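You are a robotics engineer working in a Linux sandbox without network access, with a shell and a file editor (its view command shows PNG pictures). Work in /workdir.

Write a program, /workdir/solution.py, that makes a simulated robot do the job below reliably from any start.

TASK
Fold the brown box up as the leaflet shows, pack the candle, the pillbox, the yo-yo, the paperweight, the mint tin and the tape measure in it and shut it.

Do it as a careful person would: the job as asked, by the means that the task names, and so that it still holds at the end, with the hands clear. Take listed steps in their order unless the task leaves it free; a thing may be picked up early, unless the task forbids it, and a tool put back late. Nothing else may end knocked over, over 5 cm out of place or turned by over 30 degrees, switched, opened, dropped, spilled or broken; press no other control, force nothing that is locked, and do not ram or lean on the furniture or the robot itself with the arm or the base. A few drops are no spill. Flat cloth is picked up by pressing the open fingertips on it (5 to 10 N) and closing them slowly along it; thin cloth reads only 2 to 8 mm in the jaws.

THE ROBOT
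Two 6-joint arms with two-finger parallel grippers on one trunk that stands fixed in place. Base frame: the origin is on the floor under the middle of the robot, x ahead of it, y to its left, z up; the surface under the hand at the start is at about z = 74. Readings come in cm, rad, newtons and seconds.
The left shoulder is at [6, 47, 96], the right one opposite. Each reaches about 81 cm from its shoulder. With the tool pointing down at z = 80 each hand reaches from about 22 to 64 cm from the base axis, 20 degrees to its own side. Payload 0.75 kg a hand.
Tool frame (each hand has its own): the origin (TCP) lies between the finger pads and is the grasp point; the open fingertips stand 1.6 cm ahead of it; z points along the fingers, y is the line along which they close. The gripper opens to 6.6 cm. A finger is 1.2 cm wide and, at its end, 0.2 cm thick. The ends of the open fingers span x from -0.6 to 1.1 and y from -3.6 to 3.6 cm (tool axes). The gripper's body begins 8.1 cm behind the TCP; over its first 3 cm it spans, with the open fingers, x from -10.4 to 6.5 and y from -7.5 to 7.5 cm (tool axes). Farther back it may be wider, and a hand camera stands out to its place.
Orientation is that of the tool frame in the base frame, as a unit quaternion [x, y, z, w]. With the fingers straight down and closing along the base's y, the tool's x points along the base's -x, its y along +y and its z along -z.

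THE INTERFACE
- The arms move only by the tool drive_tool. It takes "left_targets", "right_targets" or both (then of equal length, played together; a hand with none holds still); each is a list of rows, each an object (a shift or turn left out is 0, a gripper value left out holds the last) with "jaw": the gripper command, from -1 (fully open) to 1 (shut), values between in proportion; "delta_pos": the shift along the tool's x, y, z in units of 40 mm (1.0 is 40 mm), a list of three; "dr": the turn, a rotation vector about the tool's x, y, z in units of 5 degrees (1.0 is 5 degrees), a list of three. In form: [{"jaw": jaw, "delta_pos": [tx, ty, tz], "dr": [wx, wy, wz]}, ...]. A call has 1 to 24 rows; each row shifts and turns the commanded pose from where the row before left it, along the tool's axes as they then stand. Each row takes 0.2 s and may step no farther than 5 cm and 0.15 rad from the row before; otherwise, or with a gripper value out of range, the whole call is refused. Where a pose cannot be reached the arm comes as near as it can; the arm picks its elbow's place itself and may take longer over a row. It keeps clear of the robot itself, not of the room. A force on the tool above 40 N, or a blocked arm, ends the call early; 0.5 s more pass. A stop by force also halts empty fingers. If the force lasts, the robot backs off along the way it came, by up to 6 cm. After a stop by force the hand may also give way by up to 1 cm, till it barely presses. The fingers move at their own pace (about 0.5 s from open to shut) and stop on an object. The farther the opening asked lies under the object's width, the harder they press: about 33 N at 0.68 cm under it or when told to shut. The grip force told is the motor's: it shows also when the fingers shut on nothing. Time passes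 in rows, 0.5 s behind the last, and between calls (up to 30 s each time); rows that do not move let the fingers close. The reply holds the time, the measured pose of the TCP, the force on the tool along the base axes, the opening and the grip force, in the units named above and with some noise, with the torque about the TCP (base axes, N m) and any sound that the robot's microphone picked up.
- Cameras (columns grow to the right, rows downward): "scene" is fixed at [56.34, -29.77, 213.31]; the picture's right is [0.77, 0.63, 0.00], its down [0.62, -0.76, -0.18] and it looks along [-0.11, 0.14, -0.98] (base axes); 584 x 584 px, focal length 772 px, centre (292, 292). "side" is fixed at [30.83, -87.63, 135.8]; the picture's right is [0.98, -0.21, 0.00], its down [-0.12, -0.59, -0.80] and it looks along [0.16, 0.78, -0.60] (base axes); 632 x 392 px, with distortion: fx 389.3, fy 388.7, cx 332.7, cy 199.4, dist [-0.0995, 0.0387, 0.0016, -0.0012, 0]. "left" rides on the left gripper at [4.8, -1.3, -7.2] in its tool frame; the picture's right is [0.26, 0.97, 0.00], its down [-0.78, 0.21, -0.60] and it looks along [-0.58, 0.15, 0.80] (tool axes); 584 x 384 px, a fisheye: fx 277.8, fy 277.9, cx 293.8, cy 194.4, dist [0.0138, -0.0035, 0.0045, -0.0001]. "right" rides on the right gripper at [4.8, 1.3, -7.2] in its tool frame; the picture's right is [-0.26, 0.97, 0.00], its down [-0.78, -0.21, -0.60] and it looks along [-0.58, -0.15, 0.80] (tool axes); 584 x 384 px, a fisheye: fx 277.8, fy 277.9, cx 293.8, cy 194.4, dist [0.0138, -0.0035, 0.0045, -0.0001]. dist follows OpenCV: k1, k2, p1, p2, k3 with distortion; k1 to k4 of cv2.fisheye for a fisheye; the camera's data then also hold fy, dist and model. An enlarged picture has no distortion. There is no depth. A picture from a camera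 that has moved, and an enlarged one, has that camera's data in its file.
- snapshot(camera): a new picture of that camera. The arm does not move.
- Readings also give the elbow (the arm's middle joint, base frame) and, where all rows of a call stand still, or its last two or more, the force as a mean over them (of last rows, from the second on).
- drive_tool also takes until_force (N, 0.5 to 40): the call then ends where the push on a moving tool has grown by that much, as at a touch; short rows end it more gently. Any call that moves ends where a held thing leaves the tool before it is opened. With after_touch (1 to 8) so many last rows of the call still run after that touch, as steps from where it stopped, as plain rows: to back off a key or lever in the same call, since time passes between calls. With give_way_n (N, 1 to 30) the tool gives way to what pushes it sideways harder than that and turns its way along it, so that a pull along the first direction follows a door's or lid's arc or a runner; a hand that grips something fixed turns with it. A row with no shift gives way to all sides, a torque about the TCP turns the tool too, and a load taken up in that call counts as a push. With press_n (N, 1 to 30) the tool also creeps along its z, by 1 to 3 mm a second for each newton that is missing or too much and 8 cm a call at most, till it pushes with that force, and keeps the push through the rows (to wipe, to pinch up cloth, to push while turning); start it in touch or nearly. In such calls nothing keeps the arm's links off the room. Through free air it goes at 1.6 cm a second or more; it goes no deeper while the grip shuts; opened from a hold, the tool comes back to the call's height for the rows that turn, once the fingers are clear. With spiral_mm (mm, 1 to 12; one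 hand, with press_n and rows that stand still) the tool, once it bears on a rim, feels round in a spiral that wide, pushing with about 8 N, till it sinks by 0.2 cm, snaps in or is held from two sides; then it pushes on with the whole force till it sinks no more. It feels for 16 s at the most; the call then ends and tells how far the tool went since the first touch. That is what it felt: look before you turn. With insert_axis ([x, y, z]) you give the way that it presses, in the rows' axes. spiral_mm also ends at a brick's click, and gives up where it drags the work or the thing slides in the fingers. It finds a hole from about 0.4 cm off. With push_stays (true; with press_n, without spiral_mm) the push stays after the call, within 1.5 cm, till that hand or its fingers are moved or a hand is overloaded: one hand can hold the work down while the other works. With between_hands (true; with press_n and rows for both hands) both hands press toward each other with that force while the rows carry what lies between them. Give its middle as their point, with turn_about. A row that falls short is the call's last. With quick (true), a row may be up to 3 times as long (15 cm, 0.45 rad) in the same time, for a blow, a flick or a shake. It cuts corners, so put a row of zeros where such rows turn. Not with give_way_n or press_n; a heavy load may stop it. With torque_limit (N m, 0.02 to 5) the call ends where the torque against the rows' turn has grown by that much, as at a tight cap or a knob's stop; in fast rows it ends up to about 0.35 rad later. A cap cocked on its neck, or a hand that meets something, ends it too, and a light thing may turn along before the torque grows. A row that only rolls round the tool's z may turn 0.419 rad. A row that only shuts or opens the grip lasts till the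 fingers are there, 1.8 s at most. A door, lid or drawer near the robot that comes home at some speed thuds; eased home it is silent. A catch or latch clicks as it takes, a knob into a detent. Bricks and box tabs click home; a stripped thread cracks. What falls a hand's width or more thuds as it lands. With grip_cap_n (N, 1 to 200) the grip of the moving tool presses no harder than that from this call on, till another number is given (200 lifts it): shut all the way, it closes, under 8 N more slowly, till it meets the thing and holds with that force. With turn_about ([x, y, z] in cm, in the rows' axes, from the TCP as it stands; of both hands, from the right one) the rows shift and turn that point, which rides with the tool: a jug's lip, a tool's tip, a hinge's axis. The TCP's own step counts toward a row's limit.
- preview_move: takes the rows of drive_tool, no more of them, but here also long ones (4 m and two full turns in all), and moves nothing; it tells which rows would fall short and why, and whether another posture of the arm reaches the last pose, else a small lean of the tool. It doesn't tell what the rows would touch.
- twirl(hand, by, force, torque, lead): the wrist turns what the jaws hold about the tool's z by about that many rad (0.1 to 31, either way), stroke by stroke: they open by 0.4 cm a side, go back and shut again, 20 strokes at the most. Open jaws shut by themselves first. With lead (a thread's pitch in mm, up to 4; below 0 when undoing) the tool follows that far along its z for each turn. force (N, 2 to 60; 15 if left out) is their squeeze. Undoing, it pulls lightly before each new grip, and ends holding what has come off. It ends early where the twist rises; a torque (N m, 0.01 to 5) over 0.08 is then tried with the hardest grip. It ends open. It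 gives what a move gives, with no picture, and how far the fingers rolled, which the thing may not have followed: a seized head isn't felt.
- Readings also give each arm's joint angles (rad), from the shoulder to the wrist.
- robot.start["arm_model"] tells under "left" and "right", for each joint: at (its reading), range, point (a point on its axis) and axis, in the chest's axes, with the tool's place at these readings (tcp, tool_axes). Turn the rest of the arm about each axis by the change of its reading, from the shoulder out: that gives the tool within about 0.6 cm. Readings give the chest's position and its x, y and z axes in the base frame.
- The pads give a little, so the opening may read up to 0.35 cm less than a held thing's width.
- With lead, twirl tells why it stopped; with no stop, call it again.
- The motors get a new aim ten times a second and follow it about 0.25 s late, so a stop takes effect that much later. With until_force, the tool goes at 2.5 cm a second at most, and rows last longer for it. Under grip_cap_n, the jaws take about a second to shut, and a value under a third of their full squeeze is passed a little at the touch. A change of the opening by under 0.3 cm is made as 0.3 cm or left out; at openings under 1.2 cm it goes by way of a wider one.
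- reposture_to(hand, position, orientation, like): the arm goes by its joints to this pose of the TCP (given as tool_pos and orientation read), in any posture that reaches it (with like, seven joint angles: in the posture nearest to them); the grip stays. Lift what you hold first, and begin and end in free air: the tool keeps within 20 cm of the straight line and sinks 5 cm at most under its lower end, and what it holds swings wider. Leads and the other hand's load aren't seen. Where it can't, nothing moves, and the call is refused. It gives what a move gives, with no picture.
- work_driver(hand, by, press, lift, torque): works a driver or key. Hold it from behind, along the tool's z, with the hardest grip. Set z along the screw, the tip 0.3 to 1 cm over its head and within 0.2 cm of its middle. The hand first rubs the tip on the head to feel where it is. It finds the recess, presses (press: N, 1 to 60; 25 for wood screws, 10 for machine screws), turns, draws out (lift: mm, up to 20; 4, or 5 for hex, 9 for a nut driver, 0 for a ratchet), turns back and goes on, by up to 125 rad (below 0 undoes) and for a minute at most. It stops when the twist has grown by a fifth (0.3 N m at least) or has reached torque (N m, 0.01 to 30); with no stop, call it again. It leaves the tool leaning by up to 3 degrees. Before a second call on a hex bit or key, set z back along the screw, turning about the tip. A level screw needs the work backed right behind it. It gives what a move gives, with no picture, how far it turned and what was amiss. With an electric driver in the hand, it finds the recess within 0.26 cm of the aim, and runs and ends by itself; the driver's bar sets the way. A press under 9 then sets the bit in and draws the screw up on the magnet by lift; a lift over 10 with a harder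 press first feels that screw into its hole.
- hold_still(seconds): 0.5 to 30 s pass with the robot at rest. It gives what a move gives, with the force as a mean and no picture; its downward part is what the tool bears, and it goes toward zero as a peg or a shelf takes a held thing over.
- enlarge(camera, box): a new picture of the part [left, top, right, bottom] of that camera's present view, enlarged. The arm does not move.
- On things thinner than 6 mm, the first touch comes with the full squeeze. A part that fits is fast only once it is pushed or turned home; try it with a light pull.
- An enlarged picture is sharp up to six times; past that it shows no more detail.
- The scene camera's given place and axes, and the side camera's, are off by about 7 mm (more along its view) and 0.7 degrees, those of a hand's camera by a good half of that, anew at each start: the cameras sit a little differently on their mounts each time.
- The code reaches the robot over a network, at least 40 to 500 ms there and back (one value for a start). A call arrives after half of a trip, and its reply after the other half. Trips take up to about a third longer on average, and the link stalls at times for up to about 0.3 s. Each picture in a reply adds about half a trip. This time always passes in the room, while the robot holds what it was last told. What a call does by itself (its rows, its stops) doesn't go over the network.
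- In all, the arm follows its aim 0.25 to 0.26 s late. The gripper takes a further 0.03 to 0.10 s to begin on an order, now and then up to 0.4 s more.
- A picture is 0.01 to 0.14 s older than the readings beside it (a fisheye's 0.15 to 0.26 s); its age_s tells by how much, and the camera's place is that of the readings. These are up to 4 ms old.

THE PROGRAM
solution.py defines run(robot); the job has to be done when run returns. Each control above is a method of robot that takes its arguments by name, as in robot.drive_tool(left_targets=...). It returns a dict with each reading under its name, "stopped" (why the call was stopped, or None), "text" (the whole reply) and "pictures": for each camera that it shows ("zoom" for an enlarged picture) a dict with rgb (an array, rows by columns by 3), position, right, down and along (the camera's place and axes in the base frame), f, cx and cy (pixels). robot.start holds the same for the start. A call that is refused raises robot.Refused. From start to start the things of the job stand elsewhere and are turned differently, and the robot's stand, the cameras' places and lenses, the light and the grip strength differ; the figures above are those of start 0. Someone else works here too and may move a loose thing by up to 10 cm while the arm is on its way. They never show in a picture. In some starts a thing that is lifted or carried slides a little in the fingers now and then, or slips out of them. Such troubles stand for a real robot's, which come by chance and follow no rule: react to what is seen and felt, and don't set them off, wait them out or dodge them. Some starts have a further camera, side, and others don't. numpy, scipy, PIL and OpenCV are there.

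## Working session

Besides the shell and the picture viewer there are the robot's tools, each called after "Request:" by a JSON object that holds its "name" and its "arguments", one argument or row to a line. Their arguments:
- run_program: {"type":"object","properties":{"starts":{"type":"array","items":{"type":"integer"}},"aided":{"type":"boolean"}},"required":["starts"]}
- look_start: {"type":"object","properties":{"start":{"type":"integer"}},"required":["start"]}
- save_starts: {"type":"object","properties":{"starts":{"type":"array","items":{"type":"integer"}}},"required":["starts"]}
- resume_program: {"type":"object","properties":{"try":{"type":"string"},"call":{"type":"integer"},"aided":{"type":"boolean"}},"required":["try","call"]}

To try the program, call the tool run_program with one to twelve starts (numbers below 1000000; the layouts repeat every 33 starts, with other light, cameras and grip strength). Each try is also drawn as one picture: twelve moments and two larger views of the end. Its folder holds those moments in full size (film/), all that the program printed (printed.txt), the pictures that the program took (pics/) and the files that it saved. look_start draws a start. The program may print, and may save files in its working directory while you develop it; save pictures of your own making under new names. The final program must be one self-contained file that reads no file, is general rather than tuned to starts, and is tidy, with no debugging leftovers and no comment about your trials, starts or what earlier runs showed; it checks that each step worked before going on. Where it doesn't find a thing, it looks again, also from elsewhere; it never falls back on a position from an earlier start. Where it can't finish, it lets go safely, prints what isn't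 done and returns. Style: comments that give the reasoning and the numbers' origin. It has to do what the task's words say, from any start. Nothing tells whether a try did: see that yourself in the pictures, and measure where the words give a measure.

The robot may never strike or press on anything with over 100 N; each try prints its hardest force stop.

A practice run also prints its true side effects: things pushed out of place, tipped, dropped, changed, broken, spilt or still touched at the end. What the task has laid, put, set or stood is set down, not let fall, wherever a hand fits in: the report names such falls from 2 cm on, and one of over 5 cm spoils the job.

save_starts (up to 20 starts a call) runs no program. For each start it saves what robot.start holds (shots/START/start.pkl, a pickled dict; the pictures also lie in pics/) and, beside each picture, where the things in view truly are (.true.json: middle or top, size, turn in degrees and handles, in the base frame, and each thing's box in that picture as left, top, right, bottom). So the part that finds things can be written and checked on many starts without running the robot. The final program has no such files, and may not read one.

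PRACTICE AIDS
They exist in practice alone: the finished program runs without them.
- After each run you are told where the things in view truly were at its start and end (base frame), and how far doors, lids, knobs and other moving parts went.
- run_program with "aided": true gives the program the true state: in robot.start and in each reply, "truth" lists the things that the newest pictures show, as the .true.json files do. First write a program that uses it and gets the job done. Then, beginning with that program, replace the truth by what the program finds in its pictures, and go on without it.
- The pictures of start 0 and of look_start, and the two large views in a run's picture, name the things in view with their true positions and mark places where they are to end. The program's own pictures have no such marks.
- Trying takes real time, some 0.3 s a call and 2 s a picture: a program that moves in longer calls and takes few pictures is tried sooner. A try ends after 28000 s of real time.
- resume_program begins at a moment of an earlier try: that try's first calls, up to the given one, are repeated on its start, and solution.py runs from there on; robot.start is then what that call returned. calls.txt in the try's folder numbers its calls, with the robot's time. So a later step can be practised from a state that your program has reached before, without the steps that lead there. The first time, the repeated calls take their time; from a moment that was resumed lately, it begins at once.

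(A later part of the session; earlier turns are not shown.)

```bash
cd /workdir && wc -l s/*.py && cat s/g_steps.py
```

```text
   226 s/a_geo.py
   256 s/b_arms.py
   188 s/c_box.py
   118 s/d_cam.py
   204 s/e_fit.py
   181 s/f_room.py
   673 s/g_steps.py
   346 s/h_pack.py
   265 s/i_job.py
  2457 total


# ------------------------------------------------------------------------------------------- folding steps
# All poses here are in the box frame. A step tells what room it needs, works, and is judged by the next look.

class Step:
    name = ""
    hinges = ()     # creases that the step may change a lot, in the order in which to look for them
    tries = 4

    def done(self, job):
        raise NotImplementedError

    def will_do(self, job):
        """Whether the job can go on although the tries are used up."""
        return False

    def needs(self, box):
        raise NotImplementedError

    def run(self, job):
        raise NotImplementedError


def blend(keys, count):
    """`count` + 1 rows spread evenly through a table of key rows."""
    places = np.linspace(0, len(keys) - 1, count + 1)
    return np.array([np.interp(places, range(len(keys)), column) for column in np.transpose(keys)]).T


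def tipped(degrees):
    """Fingers pointing down and by this much toward the box's front."""
    return vec(0, sin(degrees), -cos(degrees))


class Pin:
    """A hand that holds the box down by pressing on a spot of it."""

    def __init__(self, hand, spot, pitches, opening):
        # The fingers close across the box, which turns the hand's bulky side away from the other hand.
        self.need = Need(hand, {k: [hand_at(spot, tipped(k), SIDE[hand] * X, opening)] for k in pitches})

    def press(self, job, glance=False):
        arm, pose = job.arms[self.need.hand], self.need.ways[job.way(self.need)][0]
        job.hover(arm, pose, glance=glance)
        arm.line(job.world(pose), step=1.5)
        arm.bear(23)


class Flap(NamedTuple):
    hinge: np.ndarray
    out: np.ndarray
    length: float
    sign: int


FLAPS = {"far side": Flap(PANELS["far side"].hinge, X, 4.55, -1),
         "near side": Flap(PANELS["near side"].hinge, -X, 4.55, 1),
         "far wing": Flap(PANELS["far wing"].hinge, X, 3.79, -1),
         "near wing": Flap(PANELS["near wing"].hinge, -X, 3.79, 1),
         "tuck": Flap(PANELS["tuck"].hinge, -Y, 3.74, -1),
         "wall top": Flap(vec(0, 13.5, CARD / 2), Y, 4.62, 1)}      # its two creases act as one


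def bend_of(box):
    return box.angles["wall top"] + box.angles["inner wall"]


class Fold(Step):
    """Fold a flap with one hand: the inner fingertip holds the card down, the outer finger folds."""
    tries = 7
    ROLL = 48           # the hand rolls outward no farther, or its finger rail meets the table
    PAD_LEAN = 6        # a finger's inner face falls back from its tip by this angle

    def __init__(self, hinge, wanted, least, bend_to):
        """The flap is to rest at `wanted` degrees, for which it is bent to `bend_to`."""
        self.name, self.hinges, self.flap = f"folding the {hinge}", (hinge,), FLAPS[hinge]
        self.wanted, self.least, self.bend_to = wanted, least, bend_to
        self.skim = 0.09        # about as far as a fingertip gives under the push
        flap, signs = self.flap, (self.flap.sign, -self.flap.sign)
        self.lifting = Need("right", {
            (sign, lean, top): [self.pose(0.8, k, flap.length + 0.8, sign, lean) for k in (-6, top / 2, top)]
            for lean in (0, 10, -10) for top in (45, 40) for sign in signs})
        self.pinching = Need("right", {(sign, lean): [self.pose(*k, sign, lean) for k in (
            (1.5, 0, WIDE), (1.5, 24, 5.5), (1.5, self.ROLL, 5), (3.9, 0, WIDE), (3.9, self.ROLL, 1))]
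            for sign in signs for lean in (0, 10, -10, 18, -18)})

    def angle(self, box):
        return bend_of(box) if self.hinges == ("wall top",) else box.angles[self.hinges[0]]

    def done(self, job):
        return self.angle(job.box) >= self.wanted

    def will_do(self, job):
        return self.angle(job.box) >= self.least

    def lies_flat(self, box):
        return self.angle(box) < 9      # the edge is then too low for a pad to get under it

    def needs(self, box):
        return [self.lifting, self.pinching] if self.lies_flat(box) else [self.pinching]

    def run(self, job):
        (self.lift if self.lies_flat(job.box) else self.pinch)(job, job.right)

    def pose(self, inset, roll, width, sign, lean, opening=None, rise=0.0):
        """The inner fingertip stands `inset` inside the crease."""
        tip = self.flap.hinge - self.flap.out * inset + UP * CARD / 2
        # A fingertip that rolls or leans stands on its edge or corner, a little higher.
        raised = tip + UP * (rise + 0.15 * sin(roll) + 0.6 * abs(sin(lean)))
        return straddle(raised, self.flap.out, roll, width, sign, opening).pitched(lean * sign, tip)

    def lift(self, job, arm):
        """Pinch the flat flap between its cut edge and a fingertip inside its crease, and roll it up."""
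        sign, lean, top = job.way(self.lifting)
        width = min(self.flap.length + 2.1, WIDE)

        def pose(roll, gap=width, opening=None, rise=0.0):
            inset = (width + gap) / 2 - self.flap.length - 0.45     # the outer tip starts 0.45 cm off the edge
            return job.world(self.pose(inset, roll, gap, sign, lean, opening, rise + max(-sin(roll) * gap - CARD, 0)))

        def tip_heights():
            here = arm.pose()
            return here.tips[2] + sign * here.R[2, 1] * width * vec(-0.5, 0.5)

        job.hover(arm, job.box.own(pose(2, opening=width)))
        arm.line(pose(2, rise=0.6))
        arm.settle()
        arm.push = -5 * UP
        arm.line(pose(2), step=0.4)
        arm.bear(24)
        # The inner tip has to bear, and the outer one to skim the table, or it misses the 3 mm edge. That is
        # finer than the hand's pose is known, so it rocks from one tip to the other and feels both heights.
        card = tip_heights()[0]
        arm.follow(pose(roll) for roll in (-1, -4, -6, -6))
        skimming, roll = tip_heights()[1] - card + self.skim, -6
        for _ in range(2):
            roll += np.degrees((skimming - np.diff(tip_heights())[0]) / width)
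            arm.follow([pose(roll)] * 2)
        held = arm.grip(0, cap=10)
        job.note(f"lift roll {roll:.1f} level {np.degrees((skimming - self.skim) / width):.1f} {np.degrees(np.diff(tip_heights())[0] / width):.1f} held {held}")
        if self.hinges == ("wall top",) and held < self.flap.length + 0.4:
            self.skim += 0.06       # the inner wall's crease must not be broken first; the other would then stay flat
            raise Snag("the inner fingertip slid over the crease")
        for part in np.split(np.linspace(roll, top, 10)[1:], 3):
            arm.ease_off()
            arm.follow(pose(roll, held) for roll in part)
        arm.unload(rise=0.5)
        arm.follow(job.world(self.pose(0, roll, gap, sign, lean, gap, 0.6))
                   for roll, gap in blend([(top, held), (10, WIDE)], 4)[1:])

    def pinch_plan(self, inset, start):
        """Rows of flap angle, hand roll and opening that keep the flap's edge on one spot of the outer pad."""
        def outer_face(angle):      # root, direction and edge, seen from the inner fingertip
            way = vec(cos(angle), sin(angle))
            root = vec(inset + way[1] * CARD / 2, -(way[0] + 1) * CARD / 2)
            return root, way, root + self.flap.length * way

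        spot, roll, rows = min(outer_face(start)[2][1], 2.2), 0.0, []
        for angle in np.linspace(start, self.bend_to, int(max(self.bend_to - start, 0) / 5) + 2):
            edge = outer_face(min(angle, 125))[2]
            follows = np.arctan2(edge[1], edge[0]) - np.arcsin(min(spot / np.linalg.norm(edge), 0.99))
            roll = min(self.ROLL, max(roll, np.degrees(follows)))
            hand = np.array([(cos(roll), sin(roll)), (-sin(roll), cos(roll))])
            root, way, edge = (hand @ k for k in outer_face(angle))
            width = edge[0] - max(edge[1], 0) * np.tan(np.radians(self.PAD_LEAN))
            if root[1] < 0 < way[1] - 1e-3:     # past upright it is the fingertip that bears on the face
                width = max(width * (edge[1] > 0), root[0] - way[0] * root[1] / way[1])
            # With the flap nearly in line with the pinch, closing would only crush it.
            if rows and (width < 0.5 or (roll == self.ROLL and angle - roll < 42 and angle < 95)):
                break
            rows.append((angle, roll, width))
        return np.array(rows)

    def pinch(self, job, arm):
        """Stand the inner fingertip inside the crease and close the outer finger over the raised flap."""
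        sign, lean = job.way(self.pinching)
        start = min(self.angle(job.box), 100)
        inset = min(3.9, WIDE - 0.5 - self.flap.length * cos(start) - sin(start) * CARD / 2)
        plan = self.pinch_plan(inset, start)
        _, roll, width = plan[0]

        def pose(roll, width, opening, rise=0.0):
            return self.pose(inset, roll, width, sign, lean, opening, rise)

        job.hover(arm, pose(roll, WIDE, WIDE))
        arm.line(job.world(pose(roll, WIDE, WIDE, 0.5)))
        arm.settle(0.12, 2)
        arm.push = -5 * UP
        arm.line(job.world(pose(roll, WIDE, WIDE)))
        arm.bear(22)
        arm.cap = 10
        arm.follow(job.world(pose(roll, gap, asked)) for gap, asked in blend([(WIDE, WIDE), (width, width - 0.8)], 3)[1:])
        for first in range(1, len(plan), 5):
            # The jaws are asked for less than the plan so that they press; the flap holds them back by `lag`.
            part, lag = plan[first:first + 5], np.clip(arm.read("width") - arm.opening, 0, 0.8)
            asked = np.maximum(part[:, 2] - np.where(part[:, 0] < 100, 0.8, 0.3), 0)
            arm.cap = 10 if part[0, 0] < 100 else 20
            arm.ease_off()
            arm.follow(job.world(pose(roll, min(k + lag, width), k)) for (_, roll, width), k in zip(part, asked))
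            _, roll, width = part[-1]
            if arm.read("width") > width + 0.4:
                break
        arm.unload(rise=0.4)
        arm.cap = 200
        arm.follow(job.world(pose(roll, gap, gap, 0.4))
                   for roll, gap in blend([(roll, arm.read("width")), (15, WIDE)], 8)[1:])


class Ear(Step):
    """Turn an ear in: one fingertip stands on the floor and the other swings the ear round it.

    The outer finger leans away at first so that it pushes low; a push at the top would fold the side over."""
    # Heading of the outer finger, roll, opening, share of the lean.
    SWING = blend([(-38, 6, 6.6, 1), (-20, 5, 6.3, 1), (0, 4, 5.3, 0.75), (18, 4, 3.9, 0.33), (33, 4, 2.5, 0),
                   (40, 4, 1.0, 0)], 20)

    def __init__(self, end, place):
        self.name, self.hinges = f"turning the {end} {place} ear in", (f"{end} side", f"{end} {place} ear")
        self.along, self.inward = (Y if place == "front" else -Y), -ENDS[end] * X
        self.tip = self.along * 5.8 - self.inward * (HALF_WIDTH - 2.2) + UP * CARD
        self.need = Need("right", {(lean, sign): [self.pose(row, lean, sign) for row in self.SWING[::4]]
                                   for lean in (24, 20) for sign in (1, -1)})

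    def pose(self, row, lean, sign, width=None):
        heading, roll, planned, share = row
        tip, width = self.tip + UP * 0.5 * sin(lean * share), width or planned
        pose = straddle(tip, self.along * cos(heading) + self.inward * sin(heading), roll, width, sign, width)
        return pose.pitched(-lean * share * sign * self.inward[0] * self.along[1], tip)

    def done(self, job):
        return job.box.angles[self.hinges[1]] >= 55

    def will_do(self, job):
        return job.box.angles[self.hinges[1]] >= 42

    def needs(self, box):
        return [self.need]

    def run(self, job):
        arm, way = job.right, job.way(self.need)
        start, aside = self.pose(self.SWING[0], *way), 0.3 * self.along - 1.1 * self.inward
        job.hover(arm, start.shifted(aside))
        arm.line(job.world(start.shifted(aside + 0.6 * UP)))
        arm.line(job.world(start.shifted(0.5 * UP)), step=0.6)
        arm.settle(0.15, 2)
        arm.push = -5 * UP
        arm.line(job.world(start))
        arm.bear(21)
        arm.cap = 8
        for last in range(4, len(self.SWING), 4):
            arm.ease_off()
            arm.follow(job.world(self.pose(row, *way)) for row in self.SWING[last - 3:last + 1])
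            if arm.read("width") > self.SWING[last, 2] + 0.5:
                break
        arm.follow(job.world(self.pose(self.SWING[last - k], *way, min(WIDE, self.SWING[last, 2] + k)))
                   for k in range(1, 5))
        arm.cap = 200


FRONT_HINGE = PANELS["front wall"].hinge


class RaiseFront(Step):
    """The left finger gets under the bent-up inner wall and swings the whole strip up; the right pins the floor.

    It pushes 7.8 cm from the hinge, since a shorter lever bends the wall's top crease instead."""
    name, hinges = "raising the front wall", ("front wall",)

    def __init__(self):
        self.pin = Pin("right", vec(4, -2, CARD), (20,), 4)
        self.need = Need("left", {(roll, pitch): [self.pose(*k, pitch) for k in [(11.4, 2.5, -40), (10, 0.5, -40)]
                                                  + self.stroke(roll)[4::2] + self.retreat(roll)]
                                  for pitch in (0, -8, 8) for roll in (-12, -26, -40)})

    @staticmethod
    def stroke(roll):
        """Fingertip from the hinge (y, z) and the hand's roll, which ends as given."""
        return [(8.2, 0.5, -40), (7.9, 1.6, -40)] + [(7.8 * cos(k), 7.8 * sin(k), end) for k, end
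                                                     in np.linspace((22, -40), (106, roll), 7)]

    @staticmethod
    def retreat(roll):
        return [(3, 7.8, min(roll, -25)), (6, 7.5, min(roll, -25)), (8, 12, -20)]

    @staticmethod
    def pose(y, z, roll, pitch):
        tip = FRONT_HINGE + vec(0, y, z)
        return straddle_outer(tip, Y, roll, 5.5, 1, 5.5).pitched(pitch, tip)

    def done(self, job):
        return job.box.angles["front wall"] >= 32

    def needs(self, box):
        return [self.pin.need, self.need]

    def run(self, job):
        arm, (roll, pitch) = job.left, job.way(self.need)
        end = max(job.box.front_profile()[0][2, 0], 7.5) + 0.7

        def through(*rows, step):
            arm.line(*(job.world(self.pose(*row, pitch)) for row in rows), step=step)

        self.pin.press(job, glance=True)
        job.hover(arm, self.pose(end + 1.5, 2.5, -40, pitch), glance=False)
        through((end + 1.5, 2.5, -40), (end, 0.5, -40), step=2.5)
        arm.settle()
        through(*self.stroke(roll), step=0.7)
        through(*self.retreat(roll), step=2.5)


class RollFront(Step):
    """The left hand tips the inner wall over and squeezes the roll shut, then presses its tabs into the slots.

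    The right holds a side wall upright: its ear then stops the front wall at 90 degrees, as the roll needs."""
    name, hinges = "rolling the inner wall into its slots", ("front wall",)
< truncated lines 328-380 >
..., job, pitch):
        holder, arm = job.right, job.left
        side = self.hold(job.box.angles["near side"]).opened(3.5)
        job.hover(holder, side)
        holder.line(job.world(side))
        holder.settle(0.15, 2)
        holder.grip(0)
        holder.line(job.world(self.hold(90)), step=1)
        holder.settle(0.15, 2)
        holder.push = -4 * UP
        holder.stay()
        (_, corner, end), _ = job.box.front_profile()
        if bend_of(job.box) < 65:
            start, over, down = (end[0] + 1.6, end[1] - 1.2, 4), self.OVER, self.DOWN
        else:       # a strip that sprang back from an earlier try already hangs over the box
            touch = corner + unit(end - corner) * 3.3
            start, over, down = (touch[0], touch[1] + 1.2, 5.2), [], [(-1.5, 5.8, 5.2), (-3, 4.6, 5.2)]
        job.hover(arm, self.pose(*start, pitch), rise=4, glance=False)
        arm.line(job.world(self.pose(*start, pitch)))
        arm.settle(0.2, 2)
        self.through(job, over, pitch, (0, -1.5, 0))
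        for rows, push in ((down[:2], (0, -1, -3)), (down[2:] + self.IN[:1], (0, 0, -3)), (self.IN[1:], (0, 0, -3))):
            self.through(job, rows, pitch, push)
            if arm.pose().p[2] > arm.goal.p[2] + 1.1:
                self.leave(job, pitch)
                raise Snag("the inner wall does not go down")
        holder.unload()
        holder.grip(4)

    def squeeze(self, job, pitch, x):
        """Returns whether the roll closed."""
        arm = job.left
        self.through(job, self.LOW, pitch, (0, 0, -3), x)
        for force in (8, 14):
            if arm.pose().p[2] > arm.goal.p[2] + 0.4:
                self.through(job, self.LOW[-1:], pitch, (0, 0, -force), x)
        self.through(job, self.SQUEEZE, pitch, (0, 0, 0), x)
        upright, closed = arm.goal, False
        for _ in range(5):
            # Rocking the hand lifts the inner wall off the floor a little, which frees the tabs.
            arm.line(upright.turned(turn(job.box.R @ X, -12), upright.tips), upright, step=0.8)
            closed = arm.grip(0) < self.THICK + 0.03
            if closed:
                # The squeeze has drawn the box to the hand.
                drawn = job.box.local(arm.pose().tips)[1] - (HALF_DEPTH - ROLL_TOP / 2)
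                job.box = job.box.folded(ROLLED).moved(job.box.point(drawn * Y), job.box.yaw)
                break
        self.leave(job, pitch, x)
        return closed

    def leave(self, job, pitch, x=-2.0):
        """Open wide enough for the whole strip, which would wedge between the pads if it sprang back."""
        height = max(job.box.local(job.left.pose().tips)[2], 1.0)
        job.left.push = np.zeros(3)
        job.left.line(*(eased(job.left.hand, job.world(self.pose(y, z, opening, pitch, x)), spare=-0.25)
                        for y, z, opening in ((-2.6, height, 4), (-5, height + 0.5, WIDE), (-4, 9, WIDE))), step=1.2)

    def seat(self, job, x):
        """Press on the roll with the fingertips' broad side across it."""
        arm, on_top = job.left, self.pressing.ways[job.way(self.pressing)][0].shifted(x * X)
        on_top = on_top.shifted(-0.28 * on_top.R[:, 0])     # the middle of a fingertip lies off the tool's axis
        job.hover(arm, on_top, rise=3, glance=False)
        arm.line(job.world(on_top.shifted(1.2 * UP)))
        arm.settle(0.12, 2)
        arm.line(job.world(on_top), step=0.5)
        for force in (18, 24, 30):
            arm.bear(force)
            if job.rig.clicks >= 2:
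                break


class BackEars(Step):
    """Squeeze the back ears flat against the sides so that they rest square; half-way in they jam the back wall."""
    name, hinges = "squaring the back ears", ("far back ear", "near back ear")

    def __init__(self):
        self.pin = Pin("left", vec(0, 3, CARD), (-15, -22, -5), 3)
        self.need = Need("right", {0: [self.pose(end, 2.6, y, 4.5) for end in ENDS for y in (-12, -6.4)]})

    @staticmethod
    def pose(end, inside, y, width):
        """The inner fingertip stands `inside` the side wall's crease."""
        return hand_at(vec(ENDS[end] * (HALF_WIDTH - inside + width / 2), y, 1.8), tipped(20), X, width)

    @staticmethod
    def open_ends(box, wanted):
        return [end for end in ENDS if box.angles[f"{end} back ear"] < wanted]

    def done(self, job):
        return not self.open_ends(job.box, 82)

    def will_do(self, job):
        return not self.open_ends(job.box, 72)

    def needs(self, box):
        return [self.pin.need, self.need]

    def run(self, job):
        arm, squeeze = job.right, blend([(2.6, -7, 4.5), (0.2, -6.4, 0.4)], 6)
        self.pin.press(job, glance=True)
        for end in self.open_ends(job.box, 82):
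            job.hover(arm, self.pose(end, 2.6, -12, 4.5), glance=False)
            arm.line(job.world(self.pose(end, 2.6, -12, 4.5)))
            arm.settle(0.15, 2)
            arm.line(job.world(self.pose(end, *squeeze[0])), step=1)
            arm.cap = 15
            arm.follow(job.world(self.pose(end, *row)) for row in squeeze[1:])
            arm.grip(0, cap=15)
            arm.follow([job.world(self.pose(end, *row)) for row in squeeze[::-1]]
                       + arm.straight(job.world(self.pose(end, 2.6, -10.5, 4.5)), step=0.6,
                                      start=job.world(self.pose(end, *squeeze[0]))))
            arm.cap = 200


BACK_HINGE = PANELS["back wall"].hinge


class RaiseBack(Step):
    """Swing back wall and lid upright by a wing, while the left hand pins the floor; they rest at about 30 degrees."""
    name, hinges = "raising the back wall", ("back wall",)

    def __init__(self):
        self.pin = Pin("left", vec(0, 3, CARD), (-15, -22, -5), 3)
        self.need = Need("right", {end: [self.pose(end, k) for k in (0, 45, 93)] for end in ENDS})

    @staticmethod
    def pose(end, angle):
        """The hand turns less than the wing, which slides round between the pads."""
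        grip = BACK_HINGE + turn(X, -angle) @ (PANELS[f"{end} wing"].hinge + vec(0, 0.3, 1.55) - BACK_HINGE)
        return hand_at(grip, tipped(25 - 0.65 * angle), X)

    def done(self, job):
        return job.box.angles["back wall"] >= 22

    def needs(self, box):
        return [self.pin.need, self.need]

    def run(self, job):
        arm, end, start = job.right, job.way(self.need), job.box.angles["back wall"]
        self.pin.press(job, glance=True)
        grip = self.pose(end, start).opened(3)
        job.hover(arm, grip.shifted(-4 * grip.R[:, 2]), rise=3, glance=False)
        arm.line(job.world(grip.shifted(-4 * grip.R[:, 2])), job.world(grip))
        arm.settle(0.15, 2)
        arm.grip(0, cap=10)
        arm.follow(job.world(self.pose(end, k)) for k in np.r_[np.linspace(start, 93, 22), np.linspace(93, 42, 12)])
        arm.grip(3)
        arm.line(arm.goal.shifted(-7 * arm.goal.R[:, 2]))


def on_lid(back, lid, along, out=0.0):
    """The point `along` from the lid's hinge and `out` from its outer face, at these angles of back wall and lid."""
    way, outward = vec(0, -cos(back + lid), sin(back + lid)), vec(0, -sin(back + lid), -cos(back + lid))
    return BACK_HINGE + BACK_WALL * vec(0, -cos(back), sin(back)) + along * way + (out + CARD / 2) * outward


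class Shut(Step):
    """The right hand pushes the lid over while the left pins the box. Then the right backs the box, and the left
    takes the lid's front corner between its fingertips and steers the tuck in.

    The tuck has to be steered because it is left sprung: its push on the front wall is all that holds the lid."""
    name, hinges = "shutting the lid", ("back wall",)
    # Back wall, lid, where the front fingertip pushes, the hand's tilt and opening. In the last row the rear
    # fingertip has come to lie against the back wall.
    SWING = np.array([(25, 0, 15, 55, 1), (60, 4, 13.5, 55, 1), (88, 10, 11, 50, 2), (89, 35, 7, 45, 4.5),
                      (89, 55, 5, 42, 5.9), (89, 66, 5, 38.5, 5.95)])
    BACK, TUCK = 89, 110        # the tuck's edge clears the front wall by 1 cm at this angle

    def __init__(self):
        self.pin = Pin("left", vec(0, HALF_DEPTH - 0.3, RIM + 0.3), (-45,), 3)
        self.pushing = Need("right", {sign: [self.behind(self.SWING[0], sign)] + [self.pusher(*k, sign)
                                                                                 for k in self.SWING[1:]]
                                      for sign in (1, -1)})
        self.steering = Need("left", {sign: [self.presser(66, -5, 6, sign, 2), self.nest(72, 45, sign),
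                                             self.nest(81, self.TUCK, sign), self.presser(91, -12, 5, sign)]
                                      for sign in (1, -1)})

    @staticmethod
    def pusher(back, lid, along, tilt, opening, sign, off=0.0):
        return straddle(on_lid(back, lid, along, off), -Y, -tilt, opening, sign, opening)

    def behind(self, row, sign):
        return self.pusher(*row, sign, 1.5).shifted(-6 * Y)

    def presser(self, lid, roll, opening, sign, off=0.0):
        return straddle(on_lid(self.BACK, lid, LID - 2, off), Y, roll, opening, sign, opening)

    def nest(self, lid, tuck, sign):
        """One fingertip on the lid and the other on the tuck, 2.3 cm from its crease."""
        u, n = 2.3 * vec(cos(tuck), -sin(tuck)) + CARD / 2 * vec(sin(tuck), cos(tuck) - 1)
        _, y, z = on_lid(self.BACK, lid, LID + u, n) - on_lid(self.BACK, lid, LID - 2)
        return self.presser(lid, np.degrees(np.arctan2(z, y)), np.hypot(y, z), sign)

    @staticmethod
    def slope(box):
        return box.angles["back wall"] + box.angles["lid"]

    def done(self, job):
        return self.slope(job.box) >= 175

    def will_do(self, job):
        return self.slope(job.box) >= 171

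    def needs(self, box):
        return [self.pin.need, self.pushing, self.steering]

    def run(self, job):
        if self.slope(job.box) > 162:       # the tuck is in, but not right down
            sign = job.way(self.steering)
            job.hover(job.left, self.presser(81, -12, 5.5, sign), rise=3)
            self.press_home(job, sign)
        else:
            self.swing_over(job, job.right, job.way(self.pushing))
        job.rig.call("hold_still", seconds=20)      # a lid that is not held springs open in this time

    def swing_over(self, job, arm, sign):
        back, lid = job.box.angles["back wall"], job.box.angles["lid"]
        if lid > 25:
            # A creased lid would bend before the back wall rose and jam its wings on the ears, so the
            # fingertips push at the corner first.
            keys = [(back, lid, 0.6, 55, 1.2), (self.BACK, lid, 0.6, 55, 1.2), self.SWING[-1]]
        else:
            start = [np.interp(back + lid, self.SWING[:, :2].sum(1), column) for column in self.SWING.T[2:]]
            keys = [(back, lid, *start)] + [(b, max(k, lid), *rest) for b, k, *rest in self.SWING if b + k > back + lid]
        swing = [job.world(self.pusher(*row, sign)) for a, b in zip(keys, keys[1:])
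                 for row in blend([a, b], int(abs(np.subtract(b, a)) @ (0.2, 0.2, 0, 0, 1)) + 2)[1:]]
        self.pin.press(job, glance=True)
        job.hover(arm, self.behind(keys[0], sign), rise=4, glance=False)
        behind = job.world(self.behind(keys[0], sign))
        arm.line(behind, job.world(self.pusher(*keys[0], sign, 1)))
        try:
            arm.follow(swing)
            arm.settle(0.1, 2)
            self.steer(job, job.left, job.way(self.steering))
        except Snag:
            # Let go of, the lid would spring against the hand and shove the box, so it is eased open again.
            job.left.back_off()
            reached = np.argmin([np.linalg.norm(pose.p - arm.pose().p) for pose in swing])
            arm.follow(swing[reached::-1])
            arm.line(behind)
            job.box = job.box.folded({"back wall": 45, "lid": 30})
            raise
        arm.line(arm.goal.shifted(-4 * arm.goal.R[:, 2]))

    def steer(self, job, arm, sign):
        arm.unload()
        arm.line(arm.goal.shifted(job.box.R @ vec(0, 7, 5)))
        clear = self.presser(66, -5, 6, sign, 2)
        arm.travel(job.world(clear.shifted(vec(0, 6, 1))), 10)
        arm.line(job.world(clear))
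        arm.settle(0.15, 2)
        arm.line(job.world(self.presser(72, -5, 6, sign)), step=0.6)
        job.note("taken")
        start = np.clip(job.box.angles["tuck"] - 12, 30, 70)
        arm.line(job.world(self.nest(72, start, sign)), step=0.6)
        arm.follow(job.world(self.nest(72, tuck, sign)) for tuck in np.linspace(start, self.TUCK, 12))
        arm.settle(0.1, 2)
        job.note("nested")
        # The outer finger comes to lie on the front wall at about 82 degrees; the lid goes on down as it lets go.
        arm.follow(job.world(self.nest(lid, self.TUCK, sign)) for lid in (*range(73, 84), 83))
        job.note("in")
        arm.line(job.world(self.presser(86, -12, 3, sign)), job.world(self.presser(86, -12, 5.5, sign)), step=0.6)
        self.press_home(job, sign)

    def press_home(self, job, sign):
        job.left.line(job.world(self.presser(91, -12, 5.5, sign)), step=0.4)
        job.note("down")
        job.rig.call("hold_still", seconds=10)      # the creases settle in this time
        job.left.line(job.world(self.presser(91, -12, 5.5, sign, 3)), step=0.6)
        job.note("left off")


class Carry:
    """Take the box to another place: by a side wall that stands, or by pressing on the floor and sliding it."""

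    def __init__(self, box):
        ways = {}
        for end, s in ENDS.items():
            angle = box.angles[f"{end} side"]
            grip = PANELS[f"{end} side"].hinge + 2.5 * vec(s * cos(angle), 0, sin(angle))
            ways.update({("grip", end, k): [hand_at(grip, -UP, k * X, 3)] for k in (-1, 1) if angle > 62})
        self.turns = bool(ways)     # a pressed blank drags on the table too much for the fingertips to turn it
        spots = () if ways else (0,) if max(box.angles[f"{end} side"] for end in ENDS) > 20 else (-5, -11, 2)
        ways.update({("press", y, k): [hand_at(vec(0, y, CARD), -UP, turn(UP, k) @ Y, 2.4)]
                     for y in spots for k in (0, 90, -90)})
        self.need = Need("right", ways)

    def run(self, job, place):
        arm, ways = job.right, self.need.ways
        both = Places(job.room, np.array([job.box.origin, place.origin]), vec(job.box.yaw, place.yaw))
        way = max(ways, key=lambda k: min(both.ease("right", ways[k]).min(), 0.5))
        pose = ways[way][0]
        job.hover(arm, pose)
        arm.line(job.world(pose), step=1.5)
        goal = place.world(pose.opened(None))
        if self.turns:
            arm.grip(0)
            goal = goal.shifted(place.R @ X * (ENDS[way[1]] * HALF_WIDTH - pose.tips[0]))       # the pads right the wall
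        else:
            arm.bear(19)
        job.box = place
        arm.line(goal, step=1)
        arm.settle(0.2)
        arm.unload()
        arm.grip(pose.opening)
```

```bash
cd /workdir && cat s/b_arms.py && cat w/x2.py && cat w/xbuild.sh w/build.sh
```

```text
# -------------------------------------------------------------------------------------------------- motion

class Snag(Exception):
    """A move ended early; the step backs off, looks and tries again."""


class Unfinished(Exception):
    """A step cannot be done."""


class Rig:
    """The robot, its newest readings and its two arms."""

    def __init__(self, robot):
        self.robot, self.reply, self.clicks = robot, robot.start, 0
        self.right, self.left = Arm(self, "right"), Arm(self, "left")
        self.arms = (self.right, self.left)

    def call(self, control, **arguments):
        self.reply = {**self.reply, **getattr(self.robot, control)(**arguments)}      # pictures come without readings
        for line in re.findall(r"heard:.*", self.reply["text"]):
            self.clicks += line.count("click")
        return self.reply

    def picture(self, camera, part=None):
        if part is None:
            picture = self.call("snapshot", camera=camera)["pictures"][camera]
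        else:
            picture = self.call("enlarge", camera=camera, box=[int(k) for k in part])["pictures"]["zoom"]
        return Camera(picture, self.bodies())

    def bodies(self):
        return np.concatenate([arm.body() for arm in self.arms])


class Arm:
    """Moves a hand to true poses: it allows for the joints' zero errors, their friction and the wanted push."""

    def __init__(self, rig, hand):
        self.rig, self.hand = rig, hand
        self.zero = np.zeros(6)         # true joint angles less their readings
        self.mount = np.zeros(6)        # error of the hand camera's given place and axes
        self.way = np.zeros(6)          # side of its dead band that each joint stands on, -1 to 1
        self.trim = np.zeros(3)         # shift of the aim that the last goal turned out to need
        self.push = np.zeros(3)         # force to exert, base axes
        self.opening, self.cap, self.cap_sent = WIDE, 200, 200
        self.sent = self.command()      # the commanded pose, from which rows count
        self.goal, self.aimed = self.pose(), self.joints()
        self.in_step = True             # whether `sent` is known to be what the robot holds
        self.loaded = False             # whether it carries a thing

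    def read(self, name):
        return self.rig.reply[f"{self.hand}_{name}"]

    def reading(self):
        return Pose(vec(*self.read("tool_pos")), Rotation.from_quat(self.read("orientation")).as_matrix())

    def joints(self):
        return vec(*self.read("joint angles"))[[0, 1, 3, 4, 5, 6]]      # the third reading is no real joint

    def pose(self):
        """The true pose; the tool reading adds the digits that the rounded joint readings lack."""
        q = self.joints()
        return forward(self.hand, q + self.zero).shifted(self.reading().p - forward(self.hand, q).p)

    def command(self):
        """The commanded pose, as the readings betray it: the hand hangs below it, 0.13 cm less for each newton."""
        here = self.reading()
        q = inverse(self.hand, here.p, here.R)
        return forward(self.hand, q - sag_of(self.hand, q)).shifted(-0.13 * self.read("ft_force")[2] * UP)

    def body(self):
        return body_of(self.hand, self.joints() + self.zero, self.read("width"))

    def is_up(self):
        return self.pose().tips[2] > TABLE + 8

    def sweep(self, pose):
        """Balls that cover the arm on its way to `pose`."""
        return np.concatenate([body_of(self.hand, q) for q in np.linspace(self.joints(), self.solve(pose), 5)])

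    def solve(self, pose):
        q = inverse(self.hand, pose.p, pose.R)
        if np.isnan(q).any():
            raise Snag(f"a pose is out of the {self.hand} arm's reach")
        return q

    def aim(self, pose):
        """The pose to command so that the hand comes to `pose` and pushes as asked."""
        q = self.solve(pose.shifted(self.trim))
        self.way = np.clip(self.way + (q - self.aimed) / 0.0012, -1, 1)
        p, _, points, axes = linkage(self.hand, q)
        give = SOFTNESS * (np.cross(axes, p - points) @ self.push) / 100
        # While pressing, the shoulder's dead band must stay taken up toward the push, or the push is lost.
        self.way[1] = np.clip(self.way[1] + give[1] / 0.003, -1, 1)
        sag = sag_of(self.hand, q)
        friction = (DEAD_BAND + DEAD_BAND_PER_SAG * abs(sag)) * self.way
        self.goal, self.aimed = pose.opened(None), q
        return forward(self.hand, np.clip(q - self.zero - sag + friction + give, *(JOINT_RANGE + (0.01, -0.01)).T))

    def stations_to(self, pose, last, quick):
        """The commanded poses, a row apart, that lead from the command `last` to `pose`."""
        aim = self.aim(pose)
        if pose.opening is not None:
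            self.opening = pose.opening
        shift, twist = aim.p - last.p, rotation_vector(last.R.T @ aim.R)
        count = int(max(np.linalg.norm(shift) / 4.8, np.linalg.norm(twist) / 0.148) / (3 if quick else 1)) + 1
        return [Pose(last.p + shift * k, last.R @ spin(twist * k), self.opening)
                for k in np.arange(1, count + 1) / count]

    def follow(self, poses, quick=False):
        """Pass through the poses, about one to a row."""
        poses = list(poses)
        for pose in poses:
            self.solve(pose.shifted(self.trim))
        while poses:
            stations, owners = [], []
            while poses and len(stations) < 20:
                more = self.stations_to(poses[0], stations[-1] if stations else self.sent, quick)
                stations += more
                owners += [poses.pop(0)] * len(more)
            for first in range(0, len(stations), 24):
                row = self.send(stations[first:first + 24], quick)
                if row is not None:
                    poses = owners[first + row:] + poses
                    self.aimed = self.joints() + self.zero
                    break

    def send(self, stations, quick):
        """Drive through the stations. Returns the one to go on from if a harmless stop broke the call off."""
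        rows = [{"jaw": float(np.clip(1 - 2 * b.opening / WIDE, -1, 1)), "delta_pos": list((b.p - a.p) @ a.R / 4),
                 "dr": list(np.degrees(rotation_vector(a.R.T @ b.R)) / 5)}
                for a, b in zip([self.sent] + stations, stations)]
        options = {"quick": True} if quick else {}
        if self.cap != self.cap_sent:
            options["grip_cap_n"] = self.cap_sent = self.cap
        reply = self.rig.call("drive_tool", **{f"{self.hand}_targets": rows}, **options)
        short = re.search(r"out of reach.*", reply["text"])       # a row that falls short is the call's last
        trouble = reply["stopped"] or (short and short[0])
        where = re.search(r"row (\d+)", trouble or "")
        row = min(int(where[1]) if where else len(rows), len(rows)) - 1
        self.sent = stations[row]
        if not trouble:
            return None
        self.opening = self.sent.opening
        if not reply["stopped"]:
            self.in_step = False
            raise Snag(f"the {self.hand} hand fell short")
        # Any stop sets the command of both hands to where they stand, and so ends their pushes.
        for arm in self.rig.arms:
            arm.sent = arm.command()
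        if "left the tool" in trouble and not self.loaded:
            # A flap that slides out of a pinch is part of folding it.
            for arm in self.rig.arms:
                if arm is not self and arm.push.any():
                    arm.stay()
            return row
        for arm in self.rig.arms:
            arm.stand()
        raise Snag(re.split(r"[;(]", trouble.split(": ", 1)[-1])[0].strip())

    def stand(self):
        """Take the present pose as the goal."""
        self.goal, self.aimed = self.pose(), self.joints() + self.zero
        self.push, self.trim = np.zeros(3), np.zeros(3)

    def straight(self, *stops, step=3.0, start=None):
        """Poses on straight lines through the stops."""
        poses, last = [], start or self.goal
        for stop in stops:
            shift, twist = stop.p - last.p, rotation_vector(last.R.T @ stop.R)
            count = int(max(np.linalg.norm(shift) / step, np.linalg.norm(twist) / min(0.11, step / 20))) + 1
            poses += [Pose(last.p + shift * k, last.R @ spin(twist * k), stop.opening)
                      for k in np.arange(1, count + 1) / count]
            last = stop
        return poses

    def line(self, *stops, step=3.0):
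        self.follow(self.straight(*stops, step=step))

    def travel(self, pose, height=9.0):
        """Go up till the fingertips are `height` over the table, across by the joints, and down to `pose`."""
        def lifted(k):
            return eased(self.hand, k.shifted(UP * max(0.0, TABLE + height - k.tips[2])), spare=-0.25)

        start, end = lifted(self.goal), lifted(pose)
        self.trim = self.trim / 2
        a, b = self.solve(start), self.solve(end)
        count = int(max(abs(b - a)[:3].sum() / 0.1, abs(b - a)[3:].max() / 0.3)) + 1
        across = [forward(self.hand, a + (b - a) * k / count).opened(pose.opening) for k in range(1, count + 1)]
        # Quick rows cut corners unless a still row stands in each; the last lets the arm come to rest.
        rise = self.straight(start) + [start] if np.linalg.norm(start.p - self.goal.p) > 0.3 else []
        drop = [end] + self.straight(pose, start=end) if np.linalg.norm(end.p - pose.p) > 0.3 else []
        self.follow(rise + across + drop + [pose], quick=True)

    def stay(self, rows=1):
        self.follow([self.goal] * rows)

    def settle(self, within=0.1, tries=3):
        """Close the gap that friction leaves between goal and pose."""
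        for _ in range(tries):
            gap = self.goal.p - self.pose().p
            if np.linalg.norm(gap) <= within:
                return
            self.trim = np.clip(self.trim + 0.8 * gap, -0.7, 0.7)       # a larger gap is a contact, not friction
            self.stay()

    def bear(self, reading):
        """Press down till the force reads so much; about 10 N of that is the shoulder's friction."""
        self.push = -UP * max(reading - 14, 4)
        self.stay(2)
        for _ in range(4):
            if self.pose().p[2] < self.goal.p[2] - 0.9:
                raise Snag("the fingertips found nothing to press on")
            missing = reading - self.read("ft_force")[2]
            if missing < 2.5:
                return
            self.push = self.push - UP * min(missing, 13) * 0.9
            self.stay(2)

    def ease_off(self):
        """Press less where the force nears the 40 N at which the robot stops."""
        excess = np.linalg.norm(self.read("ft_force")) - 29
        self.push = self.push * np.clip(1 - excess / max(np.linalg.norm(self.push), 1), 0.6, 1)

    def unload(self, rise=0.0):
        """End the push before the hand moves on, or it would drag the card along."""
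        if self.push.any() or rise:
            self.push = np.zeros(3)
            self.follow([self.goal.shifted(rise * UP)] * 2)

    def grip(self, opening, cap=200):
        self.opening, self.cap = opening, cap
        self.stay(2)
        return self.read("width")

    def back_off(self):
        """Let go and draw the fingers out along their own length, from wherever a move ended."""
        self.stand()
        here, self.cap = self.pose(), 200
        if here.tips[2] < TABLE + 14:
            # Opening a rolled hand jabs its lower fingertip downward, where it can stick in the card.
            up = here.shifted((0.3 + abs(here.R[2, 1])) * UP)
            up, out = up.opened(min(self.read("width") + 1.5, WIDE)), up.shifted(-3 * here.R[:, 2])
            for stops in ([up.opened(None)] * 2, [up] * 2, [eased(self.hand, out)], [eased(self.hand, out.shifted(7 * UP))]):
                with contextlib.suppress(Snag):     # each part of the way out is worth trying
                    self.line(*stops)
        if not self.in_step:
            # A row that fell short leaves the command unknown; a move by the joints sets it to the reading.
            here = self.reading()
            self.rig.call("reposture_to", hand=self.hand, position=list(here.p + UP),
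                          orientation=list(Rotation.from_matrix(here.R).as_quat()), like=self.read("joint angles"))
            self.sent, self.in_step = self.command(), True
            self.stand()
def tru(job, h):
    job.rig.picture('scene', job.whole.frame_round(job.box.point(np.array([[-16,-34,0],[16,19,0.],[-16,19,0],[16,-34,0]]))))
    t = job.rig.truth.get(tname(h)); return (t['now'] if tname(h) in job.rig.newest else -99)
def trial(job, name, skim, dip):
    self = Fold(name, 78, 66, 155); arm = job.right
    job.make_room([self.lifting], [])
    sign, lean, top = job.way(self.lifting)
    if place_of(job.room, job.box).suit([self.lifting])[0] < -.3: return
    width = min(self.flap.length + 2.1, WIDE)
    def pose(roll, gap=width, opening=None, rise=0.0):
        inset = (width + gap) / 2 - self.flap.length - .45
        return job.world(self.pose(inset, roll, gap, sign, lean, opening, rise + max(-sin(roll) * gap - CARD, 0)))
    def th():
        here = arm.pose(); return here.tips[2] + sign * here.R[2, 1] * width * vec(-0.5, 0.5)
    job.hover(arm, job.box.own(pose(1, opening=width)))
    arm.line(pose(1, rise=0.6)); arm.settle(); arm.push = -5 * UP; arm.line(pose(1), step=0.4); arm.bear(24)
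    card = th()[0]; arm.follow(pose(r) for r in (-1, -4, -6, -6)); level, roll = th()[1] - card, -6
    for _ in range(2):
        roll += np.degrees((level + skim - np.diff(th())[0]) / width); arm.follow([pose(roll)] * 2)
    held = arm.grip(0, cap=10); o = f'T {name} sign{sign} lean{lean} skim{skim} dip{dip} lev{level:.2f} got{np.diff(th())[0]-level:.2f} held {held}:'
    for k, part in enumerate(np.split(np.linspace(roll, top, 10)[1:], 3)):
        arm.ease_off(); arm.follow(pose(r, held) for r in [roll - dip] * 2 * (k == 0 and dip > 0) + list(part)); o += f' {arm.read("width")}'
        if arm.read('width') < 3: break
    arm.unload(rise=.5); arm.follow(job.world(self.pose(0, r, gap, sign, lean, gap, 0.6)) for r, gap in blend([(part[-1], held), (10, WIDE)], 4)[1:])
    job.look((name,)); print(o, '->', tru(job, name), 'seen', self.angle(job.box))
def exp(job):
    job.step = None; job.survey(); job.calibrate(job.right); job.look()
    k0 = int(abs(job.box.yaw) * 7)
    for k, name in enumerate(('tuck', 'near wing', 'far wing', 'wall top', 'near side', 'far side')):
        job.attempt(lambda: trial(job, name, *[(0, 0), (0.04, 2)][(k + k0) % 2]))
#!/bin/bash
# xbuild.sh RESUME EXPFILE [python assignments]: run exp(job) after loading a state
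cd /workdir; w/build.sh 1 "$1" ""; cat "$2" >> solution.py; echo "$3" >> solution.py
cat >> solution.py <<'F'
def run(robot):
    try: exp(Dev(robot))
    except SystemExit: pass
    except Exception: print(traceback.format_exc()[-900:])
F
python3 -c "exec(open('/workdir/solution.py').read())"; rm -f out.txt
#!/bin/bash
# build.sh [TRUST] [RESUME] [UNTIL]
cd /workdir; cat s/*.py w/dev.py > solution.py
printf 'VERBOSE=%s\nRESUME="%s"\nUNTIL="%s"\nFROM="%s"\n' "${1:-1}" "$2" "$3" "$4" >> solution.py
python3 -c "exec(open('/workdir/solution.py').read())"; rm -f out.txt
```

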